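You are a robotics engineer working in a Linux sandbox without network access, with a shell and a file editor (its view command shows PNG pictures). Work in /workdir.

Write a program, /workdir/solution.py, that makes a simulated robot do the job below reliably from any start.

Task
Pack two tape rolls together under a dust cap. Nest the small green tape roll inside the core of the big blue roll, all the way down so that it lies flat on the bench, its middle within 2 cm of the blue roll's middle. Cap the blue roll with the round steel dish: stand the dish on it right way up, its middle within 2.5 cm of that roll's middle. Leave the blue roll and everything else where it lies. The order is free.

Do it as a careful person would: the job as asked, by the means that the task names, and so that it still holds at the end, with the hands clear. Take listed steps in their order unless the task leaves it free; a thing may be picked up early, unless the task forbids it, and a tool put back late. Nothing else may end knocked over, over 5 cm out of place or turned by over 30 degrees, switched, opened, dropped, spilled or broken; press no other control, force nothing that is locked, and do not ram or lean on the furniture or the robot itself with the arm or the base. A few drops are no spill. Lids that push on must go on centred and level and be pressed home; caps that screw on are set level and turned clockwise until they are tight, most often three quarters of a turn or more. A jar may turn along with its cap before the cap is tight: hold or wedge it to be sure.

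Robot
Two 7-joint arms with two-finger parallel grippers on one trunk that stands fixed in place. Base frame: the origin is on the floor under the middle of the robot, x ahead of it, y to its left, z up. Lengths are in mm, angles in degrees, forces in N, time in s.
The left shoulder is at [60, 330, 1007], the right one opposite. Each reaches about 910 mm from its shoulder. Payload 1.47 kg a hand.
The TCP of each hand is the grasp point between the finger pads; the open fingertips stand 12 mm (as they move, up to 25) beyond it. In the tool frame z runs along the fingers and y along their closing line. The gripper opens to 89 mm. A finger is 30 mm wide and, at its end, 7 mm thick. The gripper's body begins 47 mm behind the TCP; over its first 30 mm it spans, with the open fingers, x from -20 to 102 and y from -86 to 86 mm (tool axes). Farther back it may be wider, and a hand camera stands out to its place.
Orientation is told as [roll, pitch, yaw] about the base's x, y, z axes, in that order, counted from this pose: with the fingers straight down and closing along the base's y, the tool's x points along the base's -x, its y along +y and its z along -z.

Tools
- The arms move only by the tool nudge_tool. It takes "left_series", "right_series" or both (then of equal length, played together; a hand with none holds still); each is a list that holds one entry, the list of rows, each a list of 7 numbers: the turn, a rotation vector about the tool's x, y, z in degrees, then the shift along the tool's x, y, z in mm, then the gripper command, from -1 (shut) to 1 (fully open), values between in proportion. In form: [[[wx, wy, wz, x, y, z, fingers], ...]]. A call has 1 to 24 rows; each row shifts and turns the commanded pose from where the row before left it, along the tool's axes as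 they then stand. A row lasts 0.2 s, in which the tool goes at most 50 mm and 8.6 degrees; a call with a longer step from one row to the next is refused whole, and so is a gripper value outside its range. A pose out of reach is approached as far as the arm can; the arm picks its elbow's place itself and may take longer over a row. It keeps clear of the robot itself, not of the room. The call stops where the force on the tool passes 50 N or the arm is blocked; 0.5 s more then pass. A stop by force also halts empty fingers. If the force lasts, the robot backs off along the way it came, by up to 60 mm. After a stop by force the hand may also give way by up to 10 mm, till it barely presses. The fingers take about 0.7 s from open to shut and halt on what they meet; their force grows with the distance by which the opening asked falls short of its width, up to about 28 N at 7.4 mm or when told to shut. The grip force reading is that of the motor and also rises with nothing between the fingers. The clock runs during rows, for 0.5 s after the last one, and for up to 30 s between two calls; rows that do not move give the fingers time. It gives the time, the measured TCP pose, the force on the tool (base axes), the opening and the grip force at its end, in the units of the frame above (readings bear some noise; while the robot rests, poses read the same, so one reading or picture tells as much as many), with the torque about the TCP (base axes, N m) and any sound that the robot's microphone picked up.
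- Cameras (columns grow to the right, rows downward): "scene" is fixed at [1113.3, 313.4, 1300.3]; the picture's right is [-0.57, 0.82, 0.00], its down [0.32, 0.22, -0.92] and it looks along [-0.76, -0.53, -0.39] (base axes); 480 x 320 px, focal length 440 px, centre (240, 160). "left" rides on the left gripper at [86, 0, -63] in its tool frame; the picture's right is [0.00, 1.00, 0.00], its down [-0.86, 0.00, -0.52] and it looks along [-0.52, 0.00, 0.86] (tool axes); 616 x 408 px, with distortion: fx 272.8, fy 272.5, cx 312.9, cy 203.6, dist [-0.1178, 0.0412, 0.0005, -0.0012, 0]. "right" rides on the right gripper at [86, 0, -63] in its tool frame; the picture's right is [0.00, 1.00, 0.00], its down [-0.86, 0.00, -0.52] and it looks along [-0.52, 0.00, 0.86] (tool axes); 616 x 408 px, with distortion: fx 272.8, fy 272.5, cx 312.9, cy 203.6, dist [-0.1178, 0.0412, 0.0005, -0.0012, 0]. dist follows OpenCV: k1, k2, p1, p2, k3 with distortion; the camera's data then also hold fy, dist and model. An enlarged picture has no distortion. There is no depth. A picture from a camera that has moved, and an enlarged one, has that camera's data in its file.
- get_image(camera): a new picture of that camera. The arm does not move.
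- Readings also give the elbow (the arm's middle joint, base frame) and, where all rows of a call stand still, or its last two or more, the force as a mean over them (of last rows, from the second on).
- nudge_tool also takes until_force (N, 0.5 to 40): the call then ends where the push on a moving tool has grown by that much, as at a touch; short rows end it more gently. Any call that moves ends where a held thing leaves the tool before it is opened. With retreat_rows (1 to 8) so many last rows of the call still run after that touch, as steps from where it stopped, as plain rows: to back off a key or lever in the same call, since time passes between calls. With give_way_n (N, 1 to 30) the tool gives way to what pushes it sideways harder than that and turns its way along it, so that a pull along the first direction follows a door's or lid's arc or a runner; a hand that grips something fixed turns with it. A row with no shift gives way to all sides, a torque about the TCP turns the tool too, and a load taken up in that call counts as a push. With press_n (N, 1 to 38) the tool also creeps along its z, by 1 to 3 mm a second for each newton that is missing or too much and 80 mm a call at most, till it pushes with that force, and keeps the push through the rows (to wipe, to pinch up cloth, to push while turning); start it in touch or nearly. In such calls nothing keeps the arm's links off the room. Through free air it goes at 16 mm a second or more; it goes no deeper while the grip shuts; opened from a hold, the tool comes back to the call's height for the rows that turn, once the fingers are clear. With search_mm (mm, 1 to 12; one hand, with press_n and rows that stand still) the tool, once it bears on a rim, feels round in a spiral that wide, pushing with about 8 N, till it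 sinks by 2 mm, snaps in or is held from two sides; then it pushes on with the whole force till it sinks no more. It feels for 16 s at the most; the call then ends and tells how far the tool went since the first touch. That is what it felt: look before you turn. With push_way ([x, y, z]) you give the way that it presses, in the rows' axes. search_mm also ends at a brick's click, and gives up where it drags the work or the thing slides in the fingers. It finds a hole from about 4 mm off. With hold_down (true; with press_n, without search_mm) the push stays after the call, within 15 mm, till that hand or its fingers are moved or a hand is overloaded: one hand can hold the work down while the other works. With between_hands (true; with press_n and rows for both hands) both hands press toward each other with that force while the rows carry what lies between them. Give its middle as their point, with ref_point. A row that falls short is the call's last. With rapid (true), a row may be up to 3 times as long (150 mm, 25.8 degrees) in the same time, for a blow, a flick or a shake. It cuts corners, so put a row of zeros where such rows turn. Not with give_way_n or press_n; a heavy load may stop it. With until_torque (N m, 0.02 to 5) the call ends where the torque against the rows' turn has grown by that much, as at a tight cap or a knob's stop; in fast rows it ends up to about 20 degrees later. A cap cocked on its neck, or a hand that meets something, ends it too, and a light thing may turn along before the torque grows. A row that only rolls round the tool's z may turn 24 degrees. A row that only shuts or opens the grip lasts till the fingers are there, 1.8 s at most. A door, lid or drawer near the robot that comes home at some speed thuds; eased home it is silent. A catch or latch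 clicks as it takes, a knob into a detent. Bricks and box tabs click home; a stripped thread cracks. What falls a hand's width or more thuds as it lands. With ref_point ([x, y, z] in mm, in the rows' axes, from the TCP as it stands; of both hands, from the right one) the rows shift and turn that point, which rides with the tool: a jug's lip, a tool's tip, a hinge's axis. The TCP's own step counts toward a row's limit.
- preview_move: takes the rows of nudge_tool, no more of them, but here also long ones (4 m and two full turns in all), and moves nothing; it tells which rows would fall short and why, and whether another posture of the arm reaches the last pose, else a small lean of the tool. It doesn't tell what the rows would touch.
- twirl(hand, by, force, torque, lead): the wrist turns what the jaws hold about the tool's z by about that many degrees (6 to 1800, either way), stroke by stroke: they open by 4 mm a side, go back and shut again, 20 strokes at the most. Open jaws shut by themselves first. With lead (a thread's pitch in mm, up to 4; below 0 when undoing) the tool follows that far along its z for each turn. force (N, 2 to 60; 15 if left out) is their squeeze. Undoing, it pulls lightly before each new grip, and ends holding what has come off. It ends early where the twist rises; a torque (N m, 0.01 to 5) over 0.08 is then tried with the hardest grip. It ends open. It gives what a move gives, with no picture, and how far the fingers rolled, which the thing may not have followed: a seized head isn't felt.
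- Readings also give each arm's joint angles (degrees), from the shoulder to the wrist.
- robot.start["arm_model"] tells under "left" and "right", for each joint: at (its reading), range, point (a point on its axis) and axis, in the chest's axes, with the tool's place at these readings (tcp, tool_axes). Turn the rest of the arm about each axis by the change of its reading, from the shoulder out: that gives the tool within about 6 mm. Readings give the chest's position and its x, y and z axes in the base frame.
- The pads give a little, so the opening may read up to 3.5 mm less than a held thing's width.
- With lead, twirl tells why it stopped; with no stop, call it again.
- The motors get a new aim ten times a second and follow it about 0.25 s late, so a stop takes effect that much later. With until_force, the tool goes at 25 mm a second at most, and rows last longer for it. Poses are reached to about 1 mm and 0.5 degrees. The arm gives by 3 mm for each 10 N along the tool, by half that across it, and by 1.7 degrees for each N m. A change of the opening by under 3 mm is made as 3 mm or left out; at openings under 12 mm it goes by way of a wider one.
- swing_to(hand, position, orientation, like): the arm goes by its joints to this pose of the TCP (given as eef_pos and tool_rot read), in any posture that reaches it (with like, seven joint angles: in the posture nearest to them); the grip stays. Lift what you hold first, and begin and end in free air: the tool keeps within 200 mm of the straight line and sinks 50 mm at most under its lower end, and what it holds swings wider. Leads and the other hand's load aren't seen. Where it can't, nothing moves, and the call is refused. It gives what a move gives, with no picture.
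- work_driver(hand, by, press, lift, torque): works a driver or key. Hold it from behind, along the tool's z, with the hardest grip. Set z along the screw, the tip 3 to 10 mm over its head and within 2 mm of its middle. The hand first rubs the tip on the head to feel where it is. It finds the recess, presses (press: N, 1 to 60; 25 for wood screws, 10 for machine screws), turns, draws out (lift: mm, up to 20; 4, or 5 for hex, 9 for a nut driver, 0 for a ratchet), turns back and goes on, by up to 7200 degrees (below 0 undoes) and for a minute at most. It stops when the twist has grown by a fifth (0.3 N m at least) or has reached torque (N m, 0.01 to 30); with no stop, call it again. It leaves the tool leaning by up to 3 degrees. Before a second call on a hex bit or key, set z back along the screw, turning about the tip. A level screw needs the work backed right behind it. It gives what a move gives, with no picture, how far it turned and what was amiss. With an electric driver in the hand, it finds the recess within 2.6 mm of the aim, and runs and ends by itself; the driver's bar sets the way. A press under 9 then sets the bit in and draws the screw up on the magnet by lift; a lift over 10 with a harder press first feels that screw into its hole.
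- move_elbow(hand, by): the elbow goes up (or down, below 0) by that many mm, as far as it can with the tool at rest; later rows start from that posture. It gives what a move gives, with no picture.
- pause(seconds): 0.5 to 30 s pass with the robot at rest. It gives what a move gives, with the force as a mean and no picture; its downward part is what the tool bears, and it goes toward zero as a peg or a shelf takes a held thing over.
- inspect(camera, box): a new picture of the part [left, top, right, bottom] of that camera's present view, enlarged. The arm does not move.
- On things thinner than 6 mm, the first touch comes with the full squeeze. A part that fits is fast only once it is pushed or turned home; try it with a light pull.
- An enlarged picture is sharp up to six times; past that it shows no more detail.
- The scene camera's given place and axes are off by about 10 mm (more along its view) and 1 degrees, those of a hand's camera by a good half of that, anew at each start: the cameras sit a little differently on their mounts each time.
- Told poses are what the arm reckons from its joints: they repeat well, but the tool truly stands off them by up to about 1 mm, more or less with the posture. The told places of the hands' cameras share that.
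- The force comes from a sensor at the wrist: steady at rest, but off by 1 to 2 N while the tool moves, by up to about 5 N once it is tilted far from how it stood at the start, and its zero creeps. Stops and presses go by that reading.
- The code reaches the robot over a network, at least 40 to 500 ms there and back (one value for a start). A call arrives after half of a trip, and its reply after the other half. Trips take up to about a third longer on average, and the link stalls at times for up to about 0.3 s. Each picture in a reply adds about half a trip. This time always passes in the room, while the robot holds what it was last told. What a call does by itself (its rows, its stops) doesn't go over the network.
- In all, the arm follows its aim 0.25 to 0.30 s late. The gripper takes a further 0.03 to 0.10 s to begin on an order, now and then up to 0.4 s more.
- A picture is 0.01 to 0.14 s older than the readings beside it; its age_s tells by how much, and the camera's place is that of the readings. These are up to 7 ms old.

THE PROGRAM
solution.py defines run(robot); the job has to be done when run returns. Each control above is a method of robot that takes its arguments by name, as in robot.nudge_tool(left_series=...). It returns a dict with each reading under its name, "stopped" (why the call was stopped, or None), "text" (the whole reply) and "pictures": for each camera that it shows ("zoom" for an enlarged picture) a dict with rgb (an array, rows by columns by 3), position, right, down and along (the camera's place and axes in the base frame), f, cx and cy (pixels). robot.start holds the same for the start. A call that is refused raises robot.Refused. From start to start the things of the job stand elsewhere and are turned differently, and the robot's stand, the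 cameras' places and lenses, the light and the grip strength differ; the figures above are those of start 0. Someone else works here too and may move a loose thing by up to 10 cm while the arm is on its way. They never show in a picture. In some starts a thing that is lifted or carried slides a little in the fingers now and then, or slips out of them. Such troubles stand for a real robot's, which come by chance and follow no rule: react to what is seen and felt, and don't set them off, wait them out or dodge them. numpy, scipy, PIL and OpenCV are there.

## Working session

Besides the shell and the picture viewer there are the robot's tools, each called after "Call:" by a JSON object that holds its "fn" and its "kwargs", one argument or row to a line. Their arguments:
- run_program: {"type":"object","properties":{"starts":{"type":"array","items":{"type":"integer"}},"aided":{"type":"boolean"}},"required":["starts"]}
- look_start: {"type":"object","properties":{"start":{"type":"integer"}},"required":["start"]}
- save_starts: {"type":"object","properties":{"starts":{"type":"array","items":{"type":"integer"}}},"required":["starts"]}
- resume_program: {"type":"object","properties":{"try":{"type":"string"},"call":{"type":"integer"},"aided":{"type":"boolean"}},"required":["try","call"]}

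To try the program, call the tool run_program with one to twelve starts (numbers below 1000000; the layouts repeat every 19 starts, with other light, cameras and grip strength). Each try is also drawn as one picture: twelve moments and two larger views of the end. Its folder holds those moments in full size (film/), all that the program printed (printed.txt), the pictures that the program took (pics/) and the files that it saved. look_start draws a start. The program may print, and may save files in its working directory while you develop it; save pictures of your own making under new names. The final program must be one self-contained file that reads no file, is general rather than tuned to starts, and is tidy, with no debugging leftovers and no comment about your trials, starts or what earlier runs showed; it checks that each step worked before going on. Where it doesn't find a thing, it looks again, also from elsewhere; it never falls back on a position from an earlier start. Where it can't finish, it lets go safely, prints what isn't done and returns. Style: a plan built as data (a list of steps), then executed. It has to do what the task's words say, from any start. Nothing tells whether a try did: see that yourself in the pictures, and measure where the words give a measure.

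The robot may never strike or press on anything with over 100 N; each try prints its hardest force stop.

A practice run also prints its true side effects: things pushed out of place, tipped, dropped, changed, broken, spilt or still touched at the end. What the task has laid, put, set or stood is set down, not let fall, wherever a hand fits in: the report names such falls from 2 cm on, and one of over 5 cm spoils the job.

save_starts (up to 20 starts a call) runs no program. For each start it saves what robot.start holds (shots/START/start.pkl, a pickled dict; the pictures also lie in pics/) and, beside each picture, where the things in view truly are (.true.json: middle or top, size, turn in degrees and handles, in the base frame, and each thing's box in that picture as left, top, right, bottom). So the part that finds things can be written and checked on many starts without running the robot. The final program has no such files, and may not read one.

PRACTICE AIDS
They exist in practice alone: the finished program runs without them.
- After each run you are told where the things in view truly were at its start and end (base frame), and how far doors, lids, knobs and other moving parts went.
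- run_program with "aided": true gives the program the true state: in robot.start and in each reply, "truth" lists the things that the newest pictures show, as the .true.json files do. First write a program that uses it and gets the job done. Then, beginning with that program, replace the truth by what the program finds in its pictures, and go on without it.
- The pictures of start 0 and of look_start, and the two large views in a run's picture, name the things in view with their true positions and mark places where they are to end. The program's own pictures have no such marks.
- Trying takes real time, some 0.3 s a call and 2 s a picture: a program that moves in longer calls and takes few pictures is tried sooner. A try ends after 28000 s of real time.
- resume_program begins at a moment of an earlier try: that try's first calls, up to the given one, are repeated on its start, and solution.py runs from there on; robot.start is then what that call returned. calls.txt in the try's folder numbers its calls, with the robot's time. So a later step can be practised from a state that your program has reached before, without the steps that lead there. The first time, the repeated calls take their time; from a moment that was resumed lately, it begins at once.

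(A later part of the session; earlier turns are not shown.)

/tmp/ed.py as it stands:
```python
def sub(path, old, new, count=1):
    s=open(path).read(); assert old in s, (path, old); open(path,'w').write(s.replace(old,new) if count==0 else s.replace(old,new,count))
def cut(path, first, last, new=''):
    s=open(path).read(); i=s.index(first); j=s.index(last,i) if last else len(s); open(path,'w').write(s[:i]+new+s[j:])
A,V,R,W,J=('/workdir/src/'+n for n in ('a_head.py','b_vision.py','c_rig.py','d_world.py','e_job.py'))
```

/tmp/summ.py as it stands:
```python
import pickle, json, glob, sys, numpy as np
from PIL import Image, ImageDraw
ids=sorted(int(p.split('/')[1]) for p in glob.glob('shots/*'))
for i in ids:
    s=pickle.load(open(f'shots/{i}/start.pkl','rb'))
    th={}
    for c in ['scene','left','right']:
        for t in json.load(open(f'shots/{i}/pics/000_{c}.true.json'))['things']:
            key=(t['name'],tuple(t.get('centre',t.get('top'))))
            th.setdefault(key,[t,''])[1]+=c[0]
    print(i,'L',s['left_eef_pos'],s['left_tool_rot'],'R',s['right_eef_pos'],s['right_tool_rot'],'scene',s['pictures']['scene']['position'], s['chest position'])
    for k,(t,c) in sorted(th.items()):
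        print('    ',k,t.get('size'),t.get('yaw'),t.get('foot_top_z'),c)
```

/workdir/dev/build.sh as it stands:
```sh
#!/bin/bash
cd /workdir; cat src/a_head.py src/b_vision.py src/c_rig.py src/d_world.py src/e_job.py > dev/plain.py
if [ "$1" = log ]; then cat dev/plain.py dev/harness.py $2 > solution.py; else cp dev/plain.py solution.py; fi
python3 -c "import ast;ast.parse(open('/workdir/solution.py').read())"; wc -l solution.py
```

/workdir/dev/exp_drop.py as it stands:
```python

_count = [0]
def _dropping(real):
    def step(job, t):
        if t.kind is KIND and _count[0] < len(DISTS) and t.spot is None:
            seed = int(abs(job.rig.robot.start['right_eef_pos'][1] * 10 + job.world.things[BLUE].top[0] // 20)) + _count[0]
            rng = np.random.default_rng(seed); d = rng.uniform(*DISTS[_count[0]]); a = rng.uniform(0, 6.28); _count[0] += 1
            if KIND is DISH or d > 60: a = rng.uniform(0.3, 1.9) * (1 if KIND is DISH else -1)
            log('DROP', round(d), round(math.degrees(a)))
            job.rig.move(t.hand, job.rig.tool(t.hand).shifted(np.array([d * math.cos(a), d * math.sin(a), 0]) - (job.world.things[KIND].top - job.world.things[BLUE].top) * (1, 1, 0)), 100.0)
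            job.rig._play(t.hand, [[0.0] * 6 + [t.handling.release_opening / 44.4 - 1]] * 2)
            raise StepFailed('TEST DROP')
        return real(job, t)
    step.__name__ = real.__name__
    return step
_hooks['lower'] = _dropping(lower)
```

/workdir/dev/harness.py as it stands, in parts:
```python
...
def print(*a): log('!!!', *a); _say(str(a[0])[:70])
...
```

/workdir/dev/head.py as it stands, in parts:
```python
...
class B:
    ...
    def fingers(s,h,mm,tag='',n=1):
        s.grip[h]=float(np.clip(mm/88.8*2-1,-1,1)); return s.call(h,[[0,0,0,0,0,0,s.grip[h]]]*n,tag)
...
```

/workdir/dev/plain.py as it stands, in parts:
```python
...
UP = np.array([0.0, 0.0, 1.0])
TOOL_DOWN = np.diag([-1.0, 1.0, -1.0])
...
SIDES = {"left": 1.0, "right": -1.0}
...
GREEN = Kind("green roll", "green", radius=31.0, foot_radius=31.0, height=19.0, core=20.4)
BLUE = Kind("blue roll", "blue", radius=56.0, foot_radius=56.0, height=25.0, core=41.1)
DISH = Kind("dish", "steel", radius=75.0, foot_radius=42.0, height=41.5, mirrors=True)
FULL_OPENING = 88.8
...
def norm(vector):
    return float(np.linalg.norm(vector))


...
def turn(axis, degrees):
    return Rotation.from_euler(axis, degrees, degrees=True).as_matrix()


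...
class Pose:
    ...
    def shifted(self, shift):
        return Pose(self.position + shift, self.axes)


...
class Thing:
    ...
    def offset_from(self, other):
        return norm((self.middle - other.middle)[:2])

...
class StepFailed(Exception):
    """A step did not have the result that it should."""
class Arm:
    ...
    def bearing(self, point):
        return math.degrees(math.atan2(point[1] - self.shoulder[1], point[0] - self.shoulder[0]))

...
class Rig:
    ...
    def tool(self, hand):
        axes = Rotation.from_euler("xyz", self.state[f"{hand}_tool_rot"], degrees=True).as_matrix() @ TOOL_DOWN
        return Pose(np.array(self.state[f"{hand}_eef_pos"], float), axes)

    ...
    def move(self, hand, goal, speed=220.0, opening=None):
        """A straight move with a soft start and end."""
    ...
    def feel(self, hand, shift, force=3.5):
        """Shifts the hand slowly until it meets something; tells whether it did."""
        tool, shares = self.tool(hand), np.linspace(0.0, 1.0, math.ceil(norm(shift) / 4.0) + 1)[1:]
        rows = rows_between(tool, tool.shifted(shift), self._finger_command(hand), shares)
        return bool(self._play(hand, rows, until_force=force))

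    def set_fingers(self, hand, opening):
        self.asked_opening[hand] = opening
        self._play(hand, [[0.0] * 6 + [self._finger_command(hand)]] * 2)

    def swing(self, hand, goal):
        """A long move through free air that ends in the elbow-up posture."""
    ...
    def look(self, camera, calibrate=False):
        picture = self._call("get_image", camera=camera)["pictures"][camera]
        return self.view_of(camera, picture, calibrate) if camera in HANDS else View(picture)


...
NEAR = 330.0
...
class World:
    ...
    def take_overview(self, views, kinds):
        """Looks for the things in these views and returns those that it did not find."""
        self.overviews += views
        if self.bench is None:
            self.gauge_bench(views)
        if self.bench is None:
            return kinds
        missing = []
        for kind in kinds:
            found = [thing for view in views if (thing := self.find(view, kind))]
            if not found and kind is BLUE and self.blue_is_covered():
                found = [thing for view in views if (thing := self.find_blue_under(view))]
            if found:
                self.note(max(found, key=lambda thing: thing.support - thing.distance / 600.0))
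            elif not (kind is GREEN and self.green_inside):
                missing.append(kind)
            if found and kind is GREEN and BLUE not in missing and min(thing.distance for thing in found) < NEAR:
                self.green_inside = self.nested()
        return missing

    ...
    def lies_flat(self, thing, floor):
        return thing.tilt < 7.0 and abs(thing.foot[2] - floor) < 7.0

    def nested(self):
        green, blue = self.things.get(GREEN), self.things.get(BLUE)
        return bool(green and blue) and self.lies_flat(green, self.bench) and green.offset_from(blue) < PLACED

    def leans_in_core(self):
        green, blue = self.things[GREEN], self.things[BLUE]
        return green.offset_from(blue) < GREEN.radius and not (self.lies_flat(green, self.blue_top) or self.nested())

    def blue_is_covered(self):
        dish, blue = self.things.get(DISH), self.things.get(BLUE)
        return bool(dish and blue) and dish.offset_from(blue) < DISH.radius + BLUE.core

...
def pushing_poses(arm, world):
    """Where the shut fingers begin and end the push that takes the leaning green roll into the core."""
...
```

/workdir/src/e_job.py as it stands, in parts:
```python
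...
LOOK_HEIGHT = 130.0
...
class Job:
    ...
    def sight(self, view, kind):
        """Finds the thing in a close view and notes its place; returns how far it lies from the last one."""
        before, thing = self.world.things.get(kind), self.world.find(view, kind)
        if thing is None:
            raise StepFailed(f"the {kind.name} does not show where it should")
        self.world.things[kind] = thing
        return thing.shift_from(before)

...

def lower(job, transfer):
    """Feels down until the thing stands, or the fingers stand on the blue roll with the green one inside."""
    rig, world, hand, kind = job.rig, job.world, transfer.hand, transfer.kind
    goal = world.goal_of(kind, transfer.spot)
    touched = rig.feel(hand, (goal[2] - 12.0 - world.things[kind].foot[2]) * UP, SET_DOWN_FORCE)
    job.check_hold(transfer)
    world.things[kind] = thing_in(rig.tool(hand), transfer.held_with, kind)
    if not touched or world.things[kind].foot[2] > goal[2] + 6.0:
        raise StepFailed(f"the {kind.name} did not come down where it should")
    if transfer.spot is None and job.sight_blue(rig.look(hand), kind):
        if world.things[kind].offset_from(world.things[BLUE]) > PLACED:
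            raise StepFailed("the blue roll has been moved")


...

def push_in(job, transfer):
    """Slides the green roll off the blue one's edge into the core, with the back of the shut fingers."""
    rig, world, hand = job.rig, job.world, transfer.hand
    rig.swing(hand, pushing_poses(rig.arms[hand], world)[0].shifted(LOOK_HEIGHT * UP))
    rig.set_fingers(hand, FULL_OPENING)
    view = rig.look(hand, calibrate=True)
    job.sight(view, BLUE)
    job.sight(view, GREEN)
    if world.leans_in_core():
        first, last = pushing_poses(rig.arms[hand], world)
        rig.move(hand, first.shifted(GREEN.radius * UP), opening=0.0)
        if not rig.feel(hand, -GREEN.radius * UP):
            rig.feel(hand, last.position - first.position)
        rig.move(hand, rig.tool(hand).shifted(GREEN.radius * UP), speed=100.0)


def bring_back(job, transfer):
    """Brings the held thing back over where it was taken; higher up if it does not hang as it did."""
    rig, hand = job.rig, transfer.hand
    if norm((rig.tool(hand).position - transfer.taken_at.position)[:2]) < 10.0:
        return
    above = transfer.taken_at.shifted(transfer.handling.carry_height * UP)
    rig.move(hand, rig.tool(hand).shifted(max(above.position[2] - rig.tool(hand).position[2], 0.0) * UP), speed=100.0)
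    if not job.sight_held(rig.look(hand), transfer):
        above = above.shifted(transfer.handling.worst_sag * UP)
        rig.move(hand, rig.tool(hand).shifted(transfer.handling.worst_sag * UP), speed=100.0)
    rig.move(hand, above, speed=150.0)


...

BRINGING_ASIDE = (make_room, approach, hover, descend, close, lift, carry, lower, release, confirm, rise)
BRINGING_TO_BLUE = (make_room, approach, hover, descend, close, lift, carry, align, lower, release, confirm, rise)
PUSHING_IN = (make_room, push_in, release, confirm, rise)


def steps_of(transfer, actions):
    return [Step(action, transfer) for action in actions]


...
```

Call:
{"fn": "run_program", "kwargs": {
  "starts": [41,40,43,56,39,42],
  "aided": true
}}

```text
start 41: the program ran to its end; ended at 96 s after 65 calls; force stops 0; side effects: none; picture: runs/022_start41/film.png
truly, at the start (base frame, mm): insulating tape middle [664.0, -39.0, 869.0], turned -6.0 degrees; bench front top [570.0, 175.0, 860.0], turned -90.0 degrees; parts dish middle [547.0, 256.0, 881.0], turned 11.0 degrees; masking tape middle [486.0, 38.0, 872.0], turned -90.0 degrees; vice jaw middle [449.0, -880.0, 930.0], slid to 0.0 (shut 0.0, open 80.0); vice screw bar middle [375.0, -880.0, 906.0], turned to 0.0 degrees (shut 0.0, open -200.0); bench scale tare button middle [739.0, -620.0, 879.0], slid to -0.0 (shut 0.0, open 2.0)
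truly, at the end (base frame, mm): insulating tape middle [485.0, 37.0, 869.0], turned -7.0 degrees; bench front top [570.0, 175.0, 860.0], turned -90.0 degrees; parts dish middle [485.0, 40.0, 906.0], turned 16.0 degrees; masking tape middle [486.0, 39.0, 872.0], turned -90.0 degrees; insulating tape middle [610.0, -200.0, 869.0], turned -90.0 degrees
truly, parts that move: vice jaw slides from 0 (shut) to 80 (open) mm: 0 at the start, 0 to 0 on the way, 0 at the end; vice screw bar turns from 0 (shut) to -200 (open) degrees: 0 at the start, 0 to 0 on the way, 0 at the end; bench scale tare button slides from 0 (shut) to 2 (open) mm: -0 at the start, -0 to -0 on the way, -0 at the end; transmitter switch turns from -12 (shut) to 12 (open) degrees: -12 at the start, -12 to -12 on the way, -12 at the end; flap lever turns from -25 (shut) to 25 (open) degrees: -25 at the start, -25 to -25 on the way, -25 at the end; aileron trim knob turns from -90 (shut) to 90 (open) degrees: -0 at the start, -0 to -0 on the way, -0 at the end; aileron stick turns from 0 (shut) to 25 (open) degrees: 0 at the start, 0 to 0 on the way, 0 at the end

start 40: the program ran to its end; ended at 87 s after 74 calls; force stops 0; side effects: none; picture: runs/022_start40/film.png
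truly, at the start (base frame, mm): insulating tape middle [541.0, -94.0, 869.0], turned 88.0 degrees; bench front top [620.0, 175.0, 860.0], turned -90.0 degrees; parts dish middle [625.0, 284.0, 881.0], turned -44.0 degrees; masking tape middle [704.0, -65.0, 872.0], turned -90.0 degrees
truly, at the end (base frame, mm): bench front top [620.0, 175.0, 860.0], turned -90.0 degrees; parts dish middle [702.0, -65.0, 906.0], turned -44.0 degrees; masking tape middle [705.0, -66.0, 872.0], turned -90.0 degrees; insulating tape middle [660.0, -409.0, 869.0], turned -90.0 degrees
truly, parts that move: transmitter switch turns from -12 (shut) to 12 (open) degrees: -12 at the start, -12 to -12 on the way, -12 at the end; aileron trim knob turns from -90 (shut) to 90 (open) degrees: -0 at the start, -0 to -0 on the way, -0 at the end; flap lever turns from -25 (shut) to 25 (open) degrees: -25 at the start, -25 to -25 on the way, -25 at the end; aileron stick turns from 0 (shut) to 25 (open) degrees: 0 at the start, 0 to 0 on the way, 0 at the end; servo horn turns from -62 (shut) to 62 (open) degrees: 20 at the start, 20 to 20 on the way, 20 at the end; tester switch turns from -12 (shut) to 12 (open) degrees: -12 at the start, -12 to -12 on the way, -12 at the end
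Setback: the green roll has been moved.

start 43: the program ran to its end; ended at 91 s after 62 calls; force stops 0; side effects: none; picture: runs/022_start43/film.png
truly, at the start (base frame, mm): insulating tape middle [561.0, -284.0, 869.0], turned -113.0 degrees; bench front top [620.0, 225.0, 860.0], turned -90.0 degrees; parts dish middle [604.0, 192.0, 881.0], turned -103.0 degrees; masking tape middle [682.0, -10.0, 872.0], turned -90.0 degrees; insulating tape middle [660.0, -328.0, 869.0], turned -90.0 degrees
truly, at the end (base frame, mm): insulating tape middle [685.0, -10.0, 869.0], turned -116.0 degrees; bench front top [620.0, 225.0, 860.0], turned -90.0 degrees; parts dish middle [681.0, -10.0, 906.0], turned -103.0 degrees; masking tape middle [683.0, -9.0, 872.0], turned -90.0 degrees; insulating tape middle [660.0, -328.0, 869.0], turned -90.0 degrees; vice screw bar middle [425.0, -830.0, 906.0], turned to 0.0 degrees (shut 0.0, open -200.0); vice jaw middle [499.0, -830.0, 930.0], slid to 0.0 (shut 0.0, open 80.0)
truly, parts that move: servo horn turns from -62 (shut) to 62 (open) degrees: 20 at the start, 20 to 20 on the way, 20 at the end; aileron trim knob turns from -90 (shut) to 90 (open) degrees: -0 at the start, -0 to -0 on the way, -0 at the end; aileron stick turns from 0 (shut) to 25 (open) degrees: 0 at the start, 0 to 0 on the way, 0 at the end; transmitter switch turns from -12 (shut) to 12 (open) degrees: -12 at the start, -12 to -12 on the way, -12 at the end; tester knob turns from -120 (shut) to 120 (open) degrees: -0 at the start, -0 to -0 on the way, -0 at the end; tester switch turns from -12 (shut) to 12 (open) degrees: -12 at the start, -12 to -12 on the way, -12 at the end; flap lever turns from -25 (shut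) to 25 (open) degrees: -25 at the start, -25 to -25 on the way, -25 at the end; bench scale tare button slides from 0 (shut) to 2 (open) mm: -0 at the start, -0 to -0 on the way, -0 at the end

start 56: the program ran to its end; ended at 85 s after 62 calls; force stops 0; side effects: none; picture: runs/022_start56/film.png
truly, at the start (base frame, mm): insulating tape middle [593.0, -457.0, 869.0], turned -57.0 degrees; bench front top [620.0, 175.0, 860.0], turned -90.0 degrees; parts dish middle [649.0, 166.0, 881.0], turned 115.0 degrees; masking tape middle [685.0, -5.0, 872.0], turned -90.0 degrees; vice screw bar middle [425.0, -880.0, 906.0], turned to 0.0 degrees (shut 0.0, open -200.0); vice jaw middle [499.0, -880.0, 930.0], slid to 0.0 (shut 0.0, open 80.0)
truly, at the end (base frame, mm): insulating tape middle [684.0, -6.0, 869.0], turned -26.0 degrees; bench front top [620.0, 175.0, 860.0], turned -90.0 degrees; parts dish middle [682.0, -8.0, 906.0], turned 115.0 degrees; masking tape middle [685.0, -6.0, 872.0], turned -90.0 degrees; insulating tape middle [660.0, -363.0, 869.0], turned -90.0 degrees
truly, parts that move: vice screw bar turns from 0 (shut) to -200 (open) degrees: 0 at the start, 0 to 0 on the way, 0 at the end; vice jaw slides from 0 (shut) to 80 (open) mm: 0 at the start, 0 to 0 on the way, 0 at the end; servo horn turns from -62 (shut) to 62 (open) degrees: 20 at the start, 20 to 20 on the way, 20 at the end; bench scale tare button slides from 0 (shut) to 2 (open) mm: -0 at the start, -0 to -0 on the way, -0 at the end; aileron trim knob turns from -90 (shut) to 90 (open) degrees: -0 at the start, -0 to -0 on the way, -0 at the end; tester knob turns from -120 (shut) to 120 (open) degrees: -0 at the start, -0 to -0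 on the way, -0 at the end; tester switch turns from -12 (shut) to 12 (open) degrees: -12 at the start, -12 to -12 on the way, -12 at the end; aileron stick turns from 0 (shut) to 25 (open) degrees: 0 at the start, 0 to 0 on the way, 0 at the end

start 39: the program ran to its end; ended at 85 s after 62 calls; force stops 0; side effects: none; picture: runs/022_start39/film.png
truly, at the start (base frame, mm): insulating tape middle [603.0, -143.0, 869.0], turned -132.0 degrees; bench front top [520.0, 225.0, 860.0], turned -90.0 degrees; parts dish middle [515.0, 295.0, 881.0], turned 10.0 degrees; masking tape middle [493.0, -8.0, 872.0], turned -90.0 degrees; insulating tape middle [560.0, -294.0, 869.0], turned -90.0 degrees; transmitter switch middle [729.0, -45.0, 905.0], turned to -12.0 degrees (shut -12.0, open 12.0); aileron trim knob middle [732.0, -155.0, 910.0], turned to -0.0 degrees (shut -90.0, open 90.0)
truly, at the end (base frame, mm): insulating tape middle [488.0, -9.0, 869.0], turned -131.0 degrees; bench front top [520.0, 225.0, 860.0], turned -90.0 degrees; parts dish middle [492.0, -9.0, 906.0], turned 10.0 degrees; masking tape middle [493.0, -9.0, 872.0], turned -90.0 degrees; insulating tape middle [560.0, -294.0, 869.0], turned -90.0 degrees; vice jaw middle [400.0, -830.0, 930.0], slid to 0.0 (shut 0.0, open 80.0); bench scale tare button middle [689.0, -570.0, 879.0], slid to -0.0 (shut 0.0, open 2.0); vice screw bar middle [325.0, -830.0, 906.0], turned to 0.0 degrees (shut 0.0, open -200.0); test servo lead middle [714.0, -381.0, 861.0]; servo horn middle [719.0, -311.0, 901.0], turned to 20.0 degrees (shut -62.0, open 62.0); flux brush middle [688.0, -665.0, 864.0], turned 90.0 degrees
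truly, parts that move: transmitter switch turns from -12 (shut) to 12 (open) degrees: -12 at the start, -12 to -12 on the way, -12 at the end; aileron trim knob turns from -90 (shut) to 90 (open) degrees: -0 at the start, -0 to -0 on the way, -0 at the end; aileron stick turns from 0 (shut) to 25 (open) degrees: 0 at the start, 0 to 0 on the way, 0 at the end; flap lever turns from -25 (shut) to 25 (open) degrees: -25 at the start, -25 to -25 on the way, -25 at the end; servo horn turns from -62 (shut) to 62 (open) degrees: 20 at the start, 20 to 20 on the way, 20 at the end; tester switch turns from -12 (shut) to 12 (open) degrees: -12 at the start, -12 to -12 on the way, -12 at the end; tester knob turns from -120 (shut) to 120 (open) degrees: -0 at the start, -0 to -0 on the way, -0 at the end; vice jaw slides from 0 (shut) to 80 (open) mm: 0 at the start, 0 to 0 on the way, 0 at the end

start 42: the program ran to its end; ended at 76 s after 63 calls; force stops 0; side effects: none; picture: runs/022_start42/film.png
truly, at the start (base frame, mm): insulating tape middle [437.0, 7.0, 869.0], turned -72.0 degrees; bench front top [520.0, 225.0, 860.0], turned -90.0 degrees; parts dish middle [553.0, 615.0, 881.0], turned -16.0 degrees; masking tape middle [447.0, 185.0, 872.0], turned -90.0 degrees; insulating tape middle [560.0, -68.0, 869.0], turned -90.0 degrees; transmitter switch middle [729.0, -45.0, 905.0], turned to -12.0 degrees (shut -12.0, open 12.0); flap lever middle [779.0, -54.0, 922.0], turned to -25.0 degrees (shut -25.0, open 25.0); aileron trim knob middle [732.0, -155.0, 910.0], turned to -0.0 degrees (shut -90.0, open 90.0); battery plug middle [716.0, 426.0, 894.0], turned -90.0 degrees; radio transmitter middle [786.0, -100.0, 885.0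], turned -90.0 degrees; aileron stick middle [792.0, -146.0, 925.0], turned to 0.0 degrees (shut 0.0, open 25.0); flight battery middle [716.0, 462.0, 876.0], turned -90.0 degrees; black battery lead middle [748.0, 316.0, 871.0]; blue tape wrap middle [769.0, 211.0, 863.0], turned -166.0 degrees; red battery lead middle [751.0, 323.0, 871.0]; long black supply lead middle [754.0, 470.0, 863.0]
truly, at the end (base frame, mm): bench front top [520.0, 225.0, 860.0], turned -90.0 degrees; parts dish middle [447.0, 186.0, 906.0], turned -60.0 degrees; masking tape middle [448.0, 185.0, 872.0], turned -90.0 degrees; vice jaw middle [399.0, -830.0, 930.0], slid to 0.0 (shut 0.0, open 80.0); bench scale tare button middle [689.0, -570.0, 879.0], slid to -0.0 (shut 0.0, open 2.0); vice screw bar middle [325.0, -830.0, 906.0], turned to 0.0 degrees (shut 0.0, open -200.0); flight battery middle [716.0, 462.0, 876.0], turned -90.0 degrees; test servo lead middle [714.0, -382.0, 861.0]; servo horn middle [719.0, -312.0, 901.0], turned to 20.0 degrees (shut -62.0, open 62.0); flux brush middle [688.0, -665.0, 864.0], turned 90.0 degrees
truly, parts that move: transmitter switch turns from -12 (shut) to 12 (open) degrees: -12 at the start, -12 to -12 on the way, -12 at the end; flap lever turns from -25 (shut) to 25 (open) degrees: -25 at the start, -25 to -25 on the way, -25 at the end; aileron trim knob turns from -90 (shut) to 90 (open) degrees: -0 at the start, -0 to -0 on the way, -0 at the end; aileron stick turns from 0 (shut) to 25 (open) degrees: 0 at the start, 0 to 0 on the way, 0 at the end; vice jaw slides from 0 (shut) to 80 (open) mm: 0 at the start, 0 to 0 on the way, 0 at the end; bench scale tare button slides from 0 (shut) to 2 (open) mm: -0 at the start, -0 to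 -0 on the way, -0 at the end; vice screw bar turns from 0 (shut) to -200 (open) degrees: 0 at the start, 0 to 0 on the way, 0 at the end; servo horn turns from -62 (shut) to 62 (open) degrees: 20 at the start, 20 to 20 on the way, 20 at the end
```

```bash
cd /workdir && python3 dev/summ.py 022; cut -c1-200 runs/022_start42/out.txt | sed -n '20,140p'
```

```text
  39 g 6mm z869 s 1mm z906 bmove 1 F4 rg b60.4 >60.0 gdrop18 rd b60.0 slow0
  40 g 2mm z869 s 3mm z906 bmove 1 F4 rg b61.4 !Setback: the green roll has been mov rg b61.3 >60.8 gdrop18 ld b60.8 slow0
  41 g 1mm z869 s 1mm z906 bmove 1 F4 rg b60.9 >61.2 gdrop17 rd b61.2 slow0
  42 g 1mm z869 s 1mm z906 bmove 1 F3 rg b59.6 >60.4 gdrop17 ld b60.4 slow0
  43 g 3mm z869 s 2mm z906 bmove 1 F3 rg b60.6 >60.0 gdrop17 rd b60.0 slow0
  56 g 0mm z869 s 4mm z906 bmove 1 F3 rg b59.9 >60.3 gdrop17 rd b60.3 slow0
   11 nudge t 20.4 r [437.9, 6.6, 889.0] [0, 0, -15] F [0.2, 0.0, -0.3] o 80.1 0.1 s[553,615,881] b[447,185,872] g[437,7,869] 
   12 pic right
   = cpu 0.1 bench 860.4 | s [-0.4 -4.8  0.1] t0 s0.64 | b [-0.1 -0.3  0.9] t0 s1.00 | g [0.1 0.2 0.9] t0 s0.97
> close right green roll
   13 nudge t 22.2 r [438.0, 6.7, 889.1] [0, 0, -15] F [0.0, 0.0, 0.0] o 62.1 27.0 s[553,615,881] b[447,185,872] g[437,7,870] 
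   = cpu 0.0 bench 860.4 | s [-0.4 -4.8  0.1] t0 s0.64 | b [-0.1 -0.3  0.9] t0 s1.00 | g [ 0.1  0.2 -0.1] t0 s0.97
> lift right green roll
   14 nudge t 23.5 r [437.8, 6.3, 926.2] [0, 0, -15] F [0.4, 0.1, -0.8] o 62.1 26.4 s[553,615,881] b[447,185,872] g[437,7,907] 
   15 pic right
   = cpu 0.1 bench 860.4 | s [-0.4 -4.8  0.1] t0 s0.64 | b [-0.1 -0.3  0.9] t0 s1.00 | g [ 1.5 -0.6 -1.2] t1 s0.85
> carry right green roll
   16 nudge t 25.5 r [441.3, 89.5, 928.1] [0, 0, -15] F [-0.1, -0.1, -0.4] o 62.1 27.0 s[553,615,881] b[447,185,872] g[440,90,909] 
   17 pic right
   18 nudge t 26.9 r [443.4, 120.0, 927.6] [0, 0, -15] F [0.2, -0.1, -0.3] o 62.1 27.1 s[553,615,881] b[447,185,872] g[443,120,908] 
   19 pic right
   20 nudge t 28.4 r [444.3, 149.4, 927.6] [0, 0, -15] F [0.3, -0.2, -0.5] o 62.1 26.7 s[553,615,881] b[447,185,872] g[444,150,908] 
   21 pic right
   22 nudge t 29.8 r [446.7, 179.5, 927.6] [0, 0, -15] F [0.1, 0.1, -0.3] o 62.1 26.8 s[553,615,881] b[447,185,872] g[446,180,908] 
   23 pic right
   24 nudge t 31.3 r [447.3, 185.7, 926.6] [0, 0, -15] F [0.0, 0.2, -0.3] o 62.1 27.0 s[553,615,881] b[447,185,872] g[446,186,907] 
   25 pic right
   = cpu 0.5 bench 860.4 | s [-0.4 -4.8  0.1] t0 s0.64 | b [-0.  -0.1  0.9] t0 s0.68 | g [ 0.7 -0.1 -0.4] t0 s0.81
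> align right green roll
   26 pic right
   = cpu 0.1 bench 860.4 | s [-0.4 -4.8  0.1] t0 s0.64 | b [-0.2  0.2  0.9] t0 s0.67 | g [ 0.7 -0.1 -0.4] t0 s0.81
> lower right green roll
   27 nudge t 34.3 r [447.1, 185.4, 905.7] [0, 0, -15] F [-0.1, -0.2, 0.0] o 62.1 26.9 s[553,615,881] b[447,185,872] g[446,186,886] ["stopped in row 9 (right hand): TOUCH; the commanded pose now lies 
   28 pic right
   = cpu 0.1 bench 860.4 | s [-0.4 -4.8  0.1] t0 s0.64 | b [-0.   0.1  0.9] t0 s0.67 | g [ 0.5 -0.4 -0.3] t0 s0.00
> release right green roll
   29 nudge t 35.9 r [447.1, 185.4, 905.7] [0, 0, -15] F [0.0, 0.0, -0.4] o 72.0 0.1 s[553,615,881] b[447,185,872] g[446,186,869] 
   30 nudge t 37.2 r [447.1, 185.4, 933.0] [0, 0, -15] F [0.3, 0.5, -0.3] o 72.0 0.0 s[553,615,881] b[447,185,872] g[446,186,869] 
   = cpu 0.0 bench 860.4 | s [-0.4 -4.8  0.1] t0 s0.64 | b [-0.   0.1  0.9] t0 s0.67 | g [ 0.5 -0.4 16.7] t0 s0.00
> confirm right green roll
   31 pic right
   = cpu 0.1 bench 860.4 | s [-0.4 -4.8  0.1] t0 s0.64 | b [0.2 0.3 0.9] t0 s0.99 | g [-0.1  0.4  0.9] t0 s0.82
> rise right green roll
   32 nudge t 39.0 r [447.4, 184.5, 1028.2] [0, 0, -15] F [0.0, 0.3, 0.2] o 72.0 0.0 s[553,615,881] b[447,185,872] g[446,186,869] 
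   = cpu 0.0 bench 860.4 | s [-0.4 -4.8  0.1] t0 s0.64 | b [0.2 0.3 0.9] t0 s0.99 | g [-0.1  0.4  0.9] t0 s0.82
> make_room left dish
   33 swing t 42.1 r [380.9, -479.8, 1129.8] [0, 0, -55] F [0.1, 0.2, -0.1] o 72.0 0.0 s[553,615,881] b[447,185,872] g[446,186,869] 
   = cpu 0.0 bench 860.4 | s [-0.4 -4.8  0.1] t0 s0.64 | b [0.2 0.3 0.9] t0 s0.99 | g [-0.1  0.4  0.9] t0 s0.82
> approach left dish
   34 swing t 44.1 l [485.1, 628.7, 1026.5] [-20, 0, 75] F [-0.1, 0.0, -0.3] o 88.8 0.0 s[553,615,881] b[447,185,872] g[446,186,869] 
   35 nudge t 45.8 l [485.2, 628.2, 1026.4] [-20, 0, 75] F [-0.2, -0.2, -0.4] o 27.6 0.0 s[553,615,881] b[447,185,872] g[446,186,869] 
   36 pic left
   = cpu 1.4 bench 860.4 | s [1.9 0.4 0.1] t0 s1.00 | b [0.2 0.3 0.9] t0 s0.99 | g [-0.1  0.4  0.9] t0 s0.82 {'left': array([ 7.5, -0.8, -3.2]), 'right': array([ 6.2,  2.5, -2. ])} (np.float64(3.4), -
> hover left dish
   37 nudge t 48.6 l [472.4, 638.1, 937.8] [-20, 0, 75] F [-0.3, 0.2, -0.5] o 27.6 0.0 s[553,615,881] b[447,185,872] g[446,186,869] 
   38 pic left
   = cpu 0.1 bench 860.4 | s [0.9 0.7 0.1] t0 s0.78 | b [0.2 0.3 0.9] t0 s0.99 | g [-0.1  0.4  0.9] t0 s0.82
> descend left dish
   39 nudge t 51.9 l [487.4, 634.1, 896.5] [-20, 0, 75] F [-0.6, 0.2, -0.5] o 27.6 0.1 s[553,615,881] b[447,185,872] g[446,186,869] 
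   40 pic left
   = cpu 0.1 bench 860.4 | s [0.3 0.5 0.1] t0 s0.92 | b [0.2 0.3 0.9] t0 s0.99 | g [-0.1  0.4  0.9] t0 s0.82
> close left dish
   41 nudge t 53.7 l [486.9, 634.1, 896.3] [-20, 0, 75] F [-1.1, -0.6, -0.2] o 6.0 26.9 s[555,615,881] b[447,185,872] g[446,186,869] 
   = cpu 0.0 bench 860.4 | s [-1.7  0.5  0.1] t0 s0.92 | b [0.2 0.3 0.9] t0 s0.99 | g [-0.1  0.4  0.9] t0 s0.82
> lift left dish
   42 nudge t 55.2 l [487.4, 634.6, 941.3] [-20, 0, 75] F [-0.6, 0.0, -2.9] o 6.0 26.9 s[555,616,925]/1 b[447,185,872] g[446,186,869] 
   43 pic left
   = cpu 0.1 bench 860.4 | s [1.2 0.8 0.2] t0 s0.78 | b [0.2 0.3 0.9] t0 s0.99 | g [-0.1  0.4  0.9] t0 s0.82
> carry left dish
   44 nudge t 59.0 l [431.1, 370.8, 940.8] [-20, 0, 44] F [-0.1, -0.2, -2.9] o 6.0 26.4 s[480,320,926] b[447,185,872] g[446,186,869] 
   45 pic left
   46 nudge t 60.5 l [426.4, 344.1, 941.2] [-20, 0, 41] F [-0.3, 0.2, -3.2] o 6.0 27.1 s[472,291,926] b[447,185,872] g[446,186,869] 
   47 pic left
   48 nudge t 62.0 l [422.4, 316.5, 939.9] [-20, -1, 38] F [-0.2, 0.0, -3.0] o 6.0 26.8 s[466,261,924]/1 b[447,185,872] g[446,186,869] 
   49 pic left
   50 nudge t 63.4 l [418.4, 290.2, 941.4] [-20, -1, 35] F [0.0, -0.3, -3.1] o 6.0 27.2 s[458,233,926] b[447,185,872] g[446,186,869] 
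   51 pic left
   52 nudge t 64.9 l [414.0, 262.4, 940.5] [-20, 0, 32] F [0.0, -0.2, -3.2] o 6.0 26.5 s[451,203,925]/1 b[447,185,872] g[446,186,869] 
   53 pic left
   54 nudge t 66.4 l [411.6, 246.5, 941.1] [-20, 0, 30] F [0.3, 0.4, -3.1] o 6.0 26.5 s[446,186,926] b[447,185,872] g[446,186,869] 
   55 pic left
   = cpu 0.7 bench 860.4 | s [0.8 0.  0. ] t1 s0.75 | b [0.4 0.4 0.9] t0 s0.54 | g [-0.1  0.4  0.9] t0 s0.82
> align left dish
   56 pic left
   = cpu 0.0 bench 860.4 | s [0.8 0.  0. ] t1 s0.75 | b [0.7 0.1 0.9] t0 s0.42 | g [-0.1  0.4  0.9] t0 s0.82
> lower left dish
   57 nudge t 69.0 l [412.5, 246.4, 921.2] [-20, 0, 30] F [-0.5, 0.1, -1.3] o 6.0 26.6 s[447,186,906] b[448,185,872] g[446,186,869] ["stopped in row 7 (left hand): TOUCH; the commanded pose now lies o
   58 pic left
   = cpu 0.0 bench 860.4 | s [ 0.9 -0.   0.2] t1 s0.00 | b [-0.3  0.4  0.9] t0 s0.39 | g [-0.1  0.4  0.9] t0 s0.82
> release left dish
   59 nudge t 71.0 l [412.6, 246.4, 921.2] [-20, 0, 30] F [0.2, 0.0, 0.0] o 24.0 0.1 s[447,186,906] b[448,185,872] g[446,186,869] 
   60 nudge t 72.5 l [404.2, 259.5, 962.8] [-20, 0, 30] F [0.1, 0.2, 0.1] o 24.0 0.0 s[447,186,906] b[448,185,872] g[446,186,869] 
   = cpu 0.0 bench 860.4 | s [ 0.9 -0.   0.2] t1 s0.00 | b [-0.3  0.4  0.9] t0 s0.39 | g [-0.1  0.4  0.9] t0 s0.82
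> confirm left dish
   61 pic left
   = cpu 0.1 bench 860.4 | s [0.7 0.1 0.1] t0 s0.83 | b [-0.1 -0.   0.9] t0 s0.33 | g [-0.1  0.4  0.9] t0 s0.82
> rise left dish
   62 nudge t 74.2 l [404.4, 260.6, 1040.0] [-20, 0, 30] F [0.3, -0.1, 0.3] o 24.0 0.0 s[447,186,906] b[448,185,872] g[446,186,869] 
   = cpu 0.0 bench 860.4 | s [0.7 0.1 0.1] t0 s0.83 | b [-0.1 -0.   0.9] t0 s0.33 | g [-0.1  0.4  0.9] t0 s0.82
   63 swing t 75.6 l [379.9, 480.2, 1130.1] [0, 0, 55] F [0.0, 0.1, 0.3] o 24.0 0.1 s[447,186,906] b[448,185,872] g[446,186,869] 
```

View /workdir/runs/022_start42/film.png

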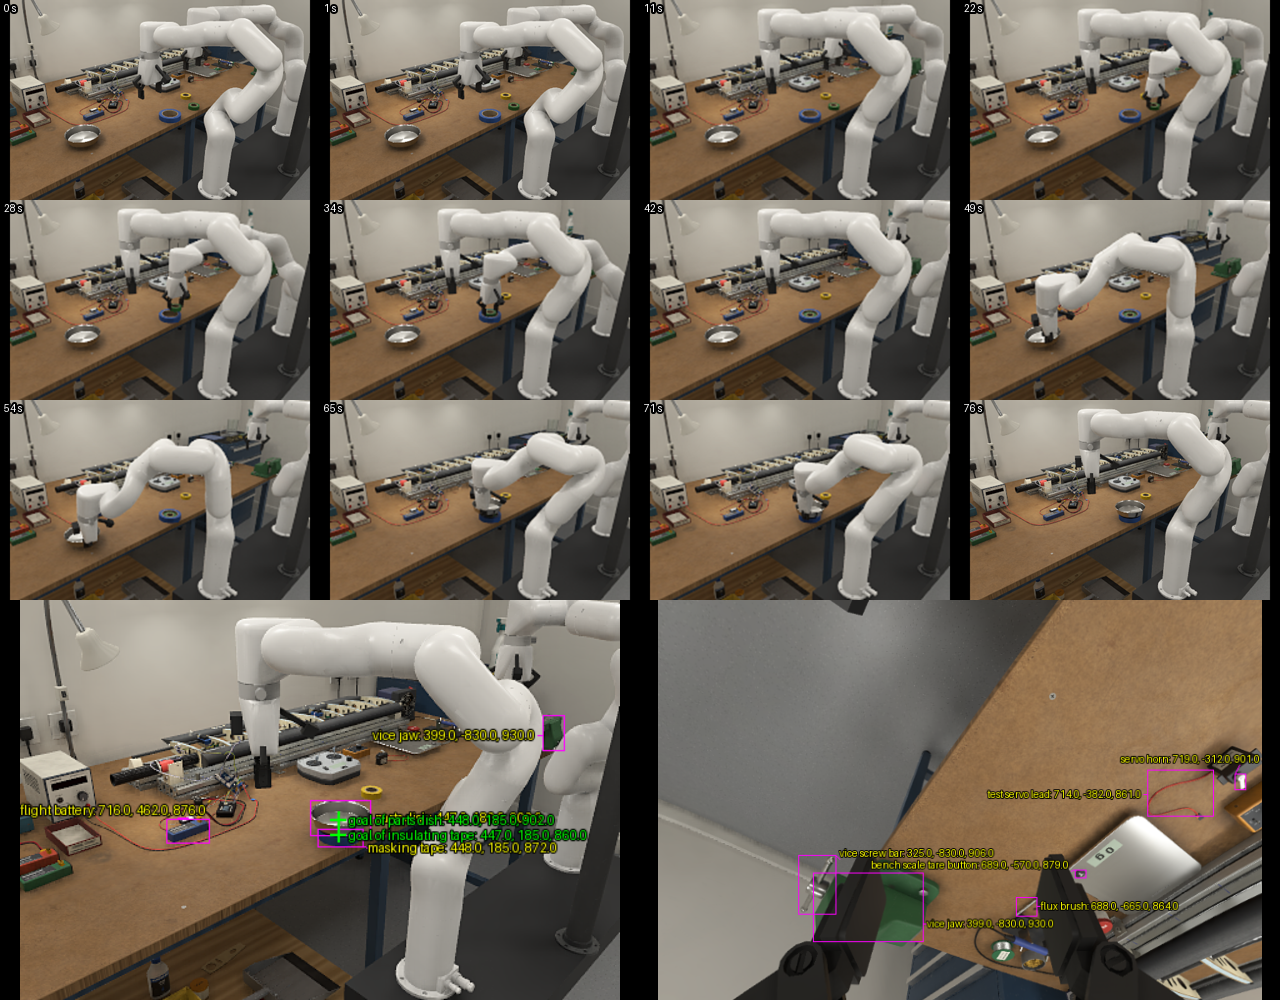

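```bash
cd /workdir && cat > dev/moved.py <<'EOF'
import re,glob,numpy as np
for d in sorted(glob.glob('runs/*_start*')):
    try: L=open(d+'/out.txt').read().split('\n')
    except: continue
    step='';prev={};o=[]
    for l in L:
        if l.startswith('>'): step=l[2:]
        elif ' F [' in l:
            for k,v in re.findall(r' ([sbg])\[([-\d,]+)\]',l):
                p=np.array(eval(v))
                if k in prev and 12<np.linalg.norm(p-prev[k])<130 and (k=='b' or step.split()[0] in('survey','make_room','approach','hover','descend','rise','confirm') or {'s':'green','g':'dish'}[k] in step): o.append(f'{k}:{np.linalg.norm(p-prev[k]):.0f}@{step}')
                prev[k]=p
    if o: print(d[5:],o)
EOF
python3 dev/moved.py | cut -c1-220
```

```text
007_start4 ['g:52@hover right green roll']
007_start7 ['s:30@hover right dish']
008_start13 ['g:53@hover right green roll']
008_start16 ['g:71@hover right green roll']
009_start12 ['g:55@hover left green roll']
010_start22 ['g:58@hover right green roll']
010_start24 ['g:63@hover right green roll']
010_start26 ['s:28@hover left dish', 'b:18@let_go']
011_start23 ['g:52@hover right green roll']
015_start20 ['g:118@survey', 'g:118@survey', 'g:122@survey', 'g:122@survey', 'g:118@survey', 'g:121@survey', 'g:117@survey', 'g:117@survey', 'g:121@survey', 'g:122@survey', 'g:118@survey', 'g:118@survey', 'g:118@survey',
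015_start25 ['g:122@survey', 'g:120@survey', 'g:121@survey', 'g:120@survey', 'g:119@survey', 'g:120@survey', 'g:121@survey', 'g:120@survey', 'g:121@survey', 'g:121@survey', 'g:120@survey', 'g:119@survey', 'g:122@survey',
015_start27 ['g:49@hover right green roll', 'g:121@survey', 'g:119@survey', 'g:120@survey', 'g:121@survey', 'g:119@survey', 'g:121@survey', 'g:120@survey', 'g:122@survey', 'g:118@survey', 'g:120@survey', 'g:121@survey', 
016_start28 ['b:27@release left green roll', 'b:27@let_go', 'b:89@let_go', 'b:120@survey', 'g:119@survey', 'b:121@survey', 'g:122@survey', 'b:121@survey', 'g:122@survey', 'b:121@survey', 'g:122@survey', 'b:122@survey', '
016_start29 ['g:60@hover right green roll']
016_start30 ['g:51@hover left green roll']
019_start35 ['s:26@hover right dish']
019_start36 ['g:48@hover right green roll']
021_start38 ['g:114@rise right green roll', 'g:46@approach right green roll', 'g:119@survey', 'g:120@survey', 'g:121@survey', 'g:122@survey', 'g:118@survey', 'g:120@survey', 'g:117@survey', 'g:117@survey', 'g:122@survey'
021_start41 ['b:44@let_go']
021_start59 ['g:116@rise right green roll', 'g:46@approach right green roll', 'g:122@survey', 'g:122@survey', 'g:121@survey', 'g:122@survey', 'g:121@survey', 'g:122@survey', 'g:121@survey', 'g:120@survey', 'g:86@survey']
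022_start40 ['g:47@hover right green roll']
```

```bash
cd /workdir && cat > /tmp/e4.py <<'EOF'
exec(open('/tmp/ed.py').read())
sub(W,'''            if found and kind is GREEN and BLUE not in missing and min(thing.distance for thing in found) < NEAR:
                self.green_inside = self.nested()
''','''            if found and kind is GREEN:
                self.green_inside = self.nested() and self.things[GREEN].distance < NEAR
''')
cut(W,'    def leans_in_core(','    def blue_is_covered','''    def green_dips_into_core(self):
        green, blue = self.things[GREEN], self.things[BLUE]
        return green.offset_from(blue) < GREEN.radius and not self.lies_flat(green, self.blue_top)

''')
cut(J,'def push_in(','def bring_back(','''def look_into_core(job, transfer):
    rig, hand, blue = job.rig, transfer.hand, job.world.things[BLUE]
    heading = rig.arms[hand].bearing(blue.top) + SIDES[hand] * 30.0
    rig.swing(hand, Pose(blue.top + LOOK_HEIGHT * UP, turn("z", heading) @ TOOL_DOWN))
    rig.set_fingers(hand, FULL_OPENING)
    view = rig.look(hand, calibrate=True)
    job.sight(view, BLUE)
    job.sight(view, GREEN)


def push_in(job, transfer):
    """If the green roll leans on the blue one's edge, slides it into the core with the back of the shut fingers."""
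    rig, world, hand = job.rig, job.world, transfer.hand
    if world.nested() or not world.green_dips_into_core():
        return
    first, last = pushing_poses(rig.arms[hand], world)
    rig.swing(hand, first.shifted(LOOK_HEIGHT * UP))
    rig.move(hand, first.shifted(GREEN.radius * UP), opening=0.0)
    if not rig.feel(hand, -GREEN.radius * UP):
        rig.feel(hand, last.position - first.position)
    rig.move(hand, rig.tool(hand).shifted(GREEN.radius * UP), speed=100.0)


''')
sub(J,'''def lower(job, transfer):''','''def check_nest(job, _):
    world = job.world
    world.green_inside = world.things[GREEN].offset_from(world.things[BLUE]) < BLUE.core
    if not world.green_inside:
        raise StepFailed("the blue roll is no longer where the green one was last seen")


def lower(job, transfer):''')
cut(J,'BRINGING_ASIDE = (','def steps_of(','''FETCHING = (make_room, approach, hover, descend, close, lift, carry)
LEAVING = (release, confirm, rise)
TO_BLUE = {
    GREEN: (*FETCHING, align, lower, *LEAVING),
    DISH: (*FETCHING, align, check_nest, lower, *LEAVING),
}
ASIDE = (*FETCHING, lower, *LEAVING)
SETTLING_IN_CORE = (make_room, look_into_core, push_in, *LEAVING)


''')
sub(J,'BRINGING_TO_BLUE','TO_BLUE[kind]')
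sub(J,'BRINGING_ASIDE','ASIDE',0)
sub(J,'world.leans_in_core()','world.green_dips_into_core()')
sub(J,'PUSHING_IN','SETTLING_IN_CORE')
EOF
python3 /tmp/e4.py; (cat dev/exp_drop.py; echo "KIND, DISTS = GREEN, [(22,30),(58,80),(40,54),(24,32)]") > dev/exp.py; dev/build.sh log dev/exp.py
```

```text
1421 solution.py
```

Call:
{"fn": "run_program", "kwargs": {
  "starts": [44,45,46,47],
  "aided": true
}}

```text
start 44: the program ran to its end; ended at 263 s after 214 calls; force stops 0; side effects: masking tape was pushed out of place; masking tape is still touched; picture: runs/023_start44/film.png
truly, at the start (base frame, mm): insulating tape middle [559.0, -114.0, 869.0], turned 25.0 degrees; bench front top [620.0, 175.0, 860.0], turned -90.0 degrees; parts dish middle [593.0, 388.0, 881.0], turned -70.0 degrees; masking tape middle [531.0, 31.0, 872.0], turned -90.0 degrees; insulating tape middle [660.0, -133.0, 869.0], turned -90.0 degrees
truly, at the end (base frame, mm): insulating tape middle [597.0, -17.0, 869.0], turned 12.0 degrees; bench front top [620.0, 175.0, 860.0], turned -90.0 degrees; parts dish middle [593.0, 388.0, 881.0], turned -70.0 degrees; masking tape middle [382.0, 481.0, 1102.0], turned -60.0 degrees
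truly, parts that move: transmitter switch turns from -12 (shut) to 12 (open) degrees: -12 at the start, -12 to -12 on the way, -12 at the end; aileron trim knob turns from -90 (shut) to 90 (open) degrees: -0 at the start, -0 to -0 on the way, -0 at the end; flap lever turns from -25 (shut) to 25 (open) degrees: -25 at the start, -25 to -25 on the way, -25 at the end; aileron stick turns from 0 (shut) to 25 (open) degrees: 0 at the start, 0 to 0 on the way, 0 at the end; tester switch turns from -12 (shut) to 12 (open) degrees: -12 at the start, -12 to -12 on the way, -12 at the end; servo horn turns from -62 (shut) to 62 (open) degrees: 20 at the start, 20 to 20 on the way, 20 at the end; tester knob turns from -120 (shut) to 120 (open) degrees: -0 at the start, -0 to -0 on the way, -0 at the end
Setback: TEST DROP.
Setback: TEST DROP.
Setback: not found: blue roll.
Setback: not found: blue roll.
Setback: not found: blue roll.
Setback: not found: blue roll.
Setback: not found: blue roll.
Setback: not found: blue roll.
Setback: not found: blue roll.
Not done: the green roll is not nested in the blue roll.
Not done: the dish does not cap the blue roll.

start 45: the program ran to its end; ended at 111 s after 86 calls; force stops 0; side effects: none; picture: runs/023_start45/film.png
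truly, at the start (base frame, mm): insulating tape middle [481.0, -263.0, 869.0], turned -115.0 degrees; bench front top [570.0, 225.0, 860.0], turned -90.0 degrees; parts dish middle [505.0, 292.0, 881.0], turned -177.0 degrees; masking tape middle [600.0, 12.0, 872.0], turned -90.0 degrees; insulating tape middle [610.0, -213.0, 869.0], turned -90.0 degrees
truly, at the end (base frame, mm): insulating tape middle [598.0, 12.0, 869.0], turned -87.0 degrees; bench front top [570.0, 225.0, 860.0], turned -90.0 degrees; parts dish middle [601.0, 13.0, 906.0], turned -177.0 degrees; masking tape middle [600.0, 12.0, 872.0], turned -90.0 degrees; vice jaw middle [449.0, -830.0, 930.0], slid to 0.0 (shut 0.0, open 80.0); vice screw bar middle [375.0, -830.0, 906.0], turned to 0.0 degrees (shut 0.0, open -200.0); insulating tape middle [610.0, -213.0, 869.0], turned -90.0 degrees; bench scale tare button middle [739.0, -570.0, 879.0], slid to -0.0 (shut 0.0, open 2.0)
truly, parts that move: servo horn turns from -62 (shut) to 62 (open) degrees: 20 at the start, 20 to 20 on the way, 20 at the end; aileron trim knob turns from -90 (shut) to 90 (open) degrees: -0 at the start, -0 to -0 on the way, -0 at the end; transmitter switch turns from -12 (shut) to 12 (open) degrees: -12 at the start, -12 to -12 on the way, -12 at the end; aileron stick turns from 0 (shut) to 25 (open) degrees: 0 at the start, 0 to 0 on the way, 0 at the end; tester switch turns from -12 (shut) to 12 (open) degrees: -12 at the start, -12 to -12 on the way, -12 at the end; tester knob turns from -120 (shut) to 120 (open) degrees: -0 at the start, -0 to -0 on the way, -0 at the end; flap lever turns from -25 (shut) to 25 (open) degrees: -25 at the start, -25 to -25 on the way, -25 at the end; bench scale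 tare button slides from 0 (shut) to 2 (open) mm: -0 at the start, -0 to -0 on the way, -0 at the end
Setback: the green roll has been moved.
Setback: TEST DROP.

start 46: the program ran to its end; ended at 85 s after 80 calls; force stops 0; side effects: none; picture: runs/023_start46/film.png
truly, at the start (base frame, mm): insulating tape middle [538.0, -252.0, 869.0], turned 103.0 degrees; bench front top [520.0, 175.0, 860.0], turned -90.0 degrees; parts dish middle [509.0, 141.0, 881.0], turned -64.0 degrees; masking tape middle [446.0, -71.0, 872.0], turned -90.0 degrees; insulating tape middle [452.0, -300.0, 869.0], turned -90.0 degrees
truly, at the end (base frame, mm): bench front top [520.0, 175.0, 860.0], turned -90.0 degrees; parts dish middle [446.0, -70.0, 906.0], turned -68.0 degrees; masking tape middle [446.0, -71.0, 872.0], turned -90.0 degrees; insulating tape middle [452.0, -300.0, 869.0], turned -90.0 degrees; bench scale tare button middle [689.0, -620.0, 879.0], slid to -0.0 (shut 0.0, open 2.0); servo horn middle [719.0, -361.0, 901.0], turned to 20.0 degrees (shut -62.0, open 62.0); flight battery middle [716.0, 412.0, 876.0], turned -90.0 degrees; test servo lead middle [714.0, -431.0, 861.0]; black test servo middle [715.0, -350.0, 879.0], turned -90.0 degrees; vice jaw middle [400.0, -880.0, 930.0], slid to 0.0 (shut 0.0, open 80.0)
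truly, parts that move: aileron trim knob turns from -90 (shut) to 90 (open) degrees: -0 at the start, -0 to -0 on the way, -0 at the end; servo horn turns from -62 (shut) to 62 (open) degrees: 20 at the start, 20 to 20 on the way, 20 at the end; transmitter switch turns from -12 (shut) to 12 (open) degrees: -12 at the start, -12 to -12 on the way, -12 at the end; aileron stick turns from 0 (shut) to 25 (open) degrees: 0 at the start, 0 to 0 on the way, 0 at the end; flap lever turns from -25 (shut) to 25 (open) degrees: -25 at the start, -25 to -25 on the way, -25 at the end; tester switch turns from -12 (shut) to 12 (open) degrees: -12 at the start, -12 to -12 on the way, -12 at the end; tester knob turns from -120 (shut) to 120 (open) degrees: -0 at the start, -0 to -0 on the way, -0 at the end; vice jaw slides from 0 (shut) to 80 (open) mm: 0 at the start, 0 to 0 on the way, 0 at the end
Setback: TEST DROP.
Setback: the left hand has no grasp on the green roll.

start 47: the program ran to its end; ended at 230 s after 189 calls; force stops 0; side effects: none; picture: runs/023_start47/film.png
truly, at the start (base frame, mm): insulating tape middle [666.0, 177.0, 869.0], turned -11.0 degrees; bench front top [570.0, 225.0, 860.0], turned -90.0 degrees; parts dish middle [625.0, 463.0, 881.0], turned -84.0 degrees; masking tape middle [525.0, 291.0, 872.0], turned -90.0 degrees
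truly, at the end (base frame, mm): bench front top [570.0, 225.0, 860.0], turned -90.0 degrees; parts dish middle [539.0, 286.0, 906.0], turned -82.0 degrees; masking tape middle [540.0, 286.0, 872.0], turned -90.0 degrees; vice jaw middle [449.0, -830.0, 930.0], slid to 0.0 (shut 0.0, open 80.0); vice screw bar middle [375.0, -830.0, 906.0], turned to 0.0 degrees (shut 0.0, open -200.0)
truly, parts that move: vice jaw slides from 0 (shut) to 80 (open) mm: 0 at the start, 0 to 0 on the way, 0 at the end; vice screw bar turns from 0 (shut) to -200 (open) degrees: 0 at the start, 0 to 0 on the way, 0 at the end; bench scale tare button slides from 0 (shut) to 2 (open) mm: -0 at the start, -0 to -0 on the way, -0 at the end; tweezers prong turns from 0 (shut) to 5 (open) degrees: -0 at the start, -0 to -0 on the way, -0 at the end; transmitter switch turns from -12 (shut) to 12 (open) degrees: -12 at the start, -12 to -12 on the way, -12 at the end; flap lever turns from -25 (shut) to 25 (open) degrees: -25 at the start, -25 to -25 on the way, -25 at the end; aileron trim knob turns from -90 (shut) to 90 (open) degrees: -0 at the start, -0 to -0 on the way, -0 at the end; aileron stick turns from 0 (shut) to 25 (open) degrees: 0 at the start, 0 to 0 on the way, 0 at the end
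Setback: TEST DROP.
Setback: TEST DROP.
Setback: TEST DROP.
Setback: TEST DROP.
```

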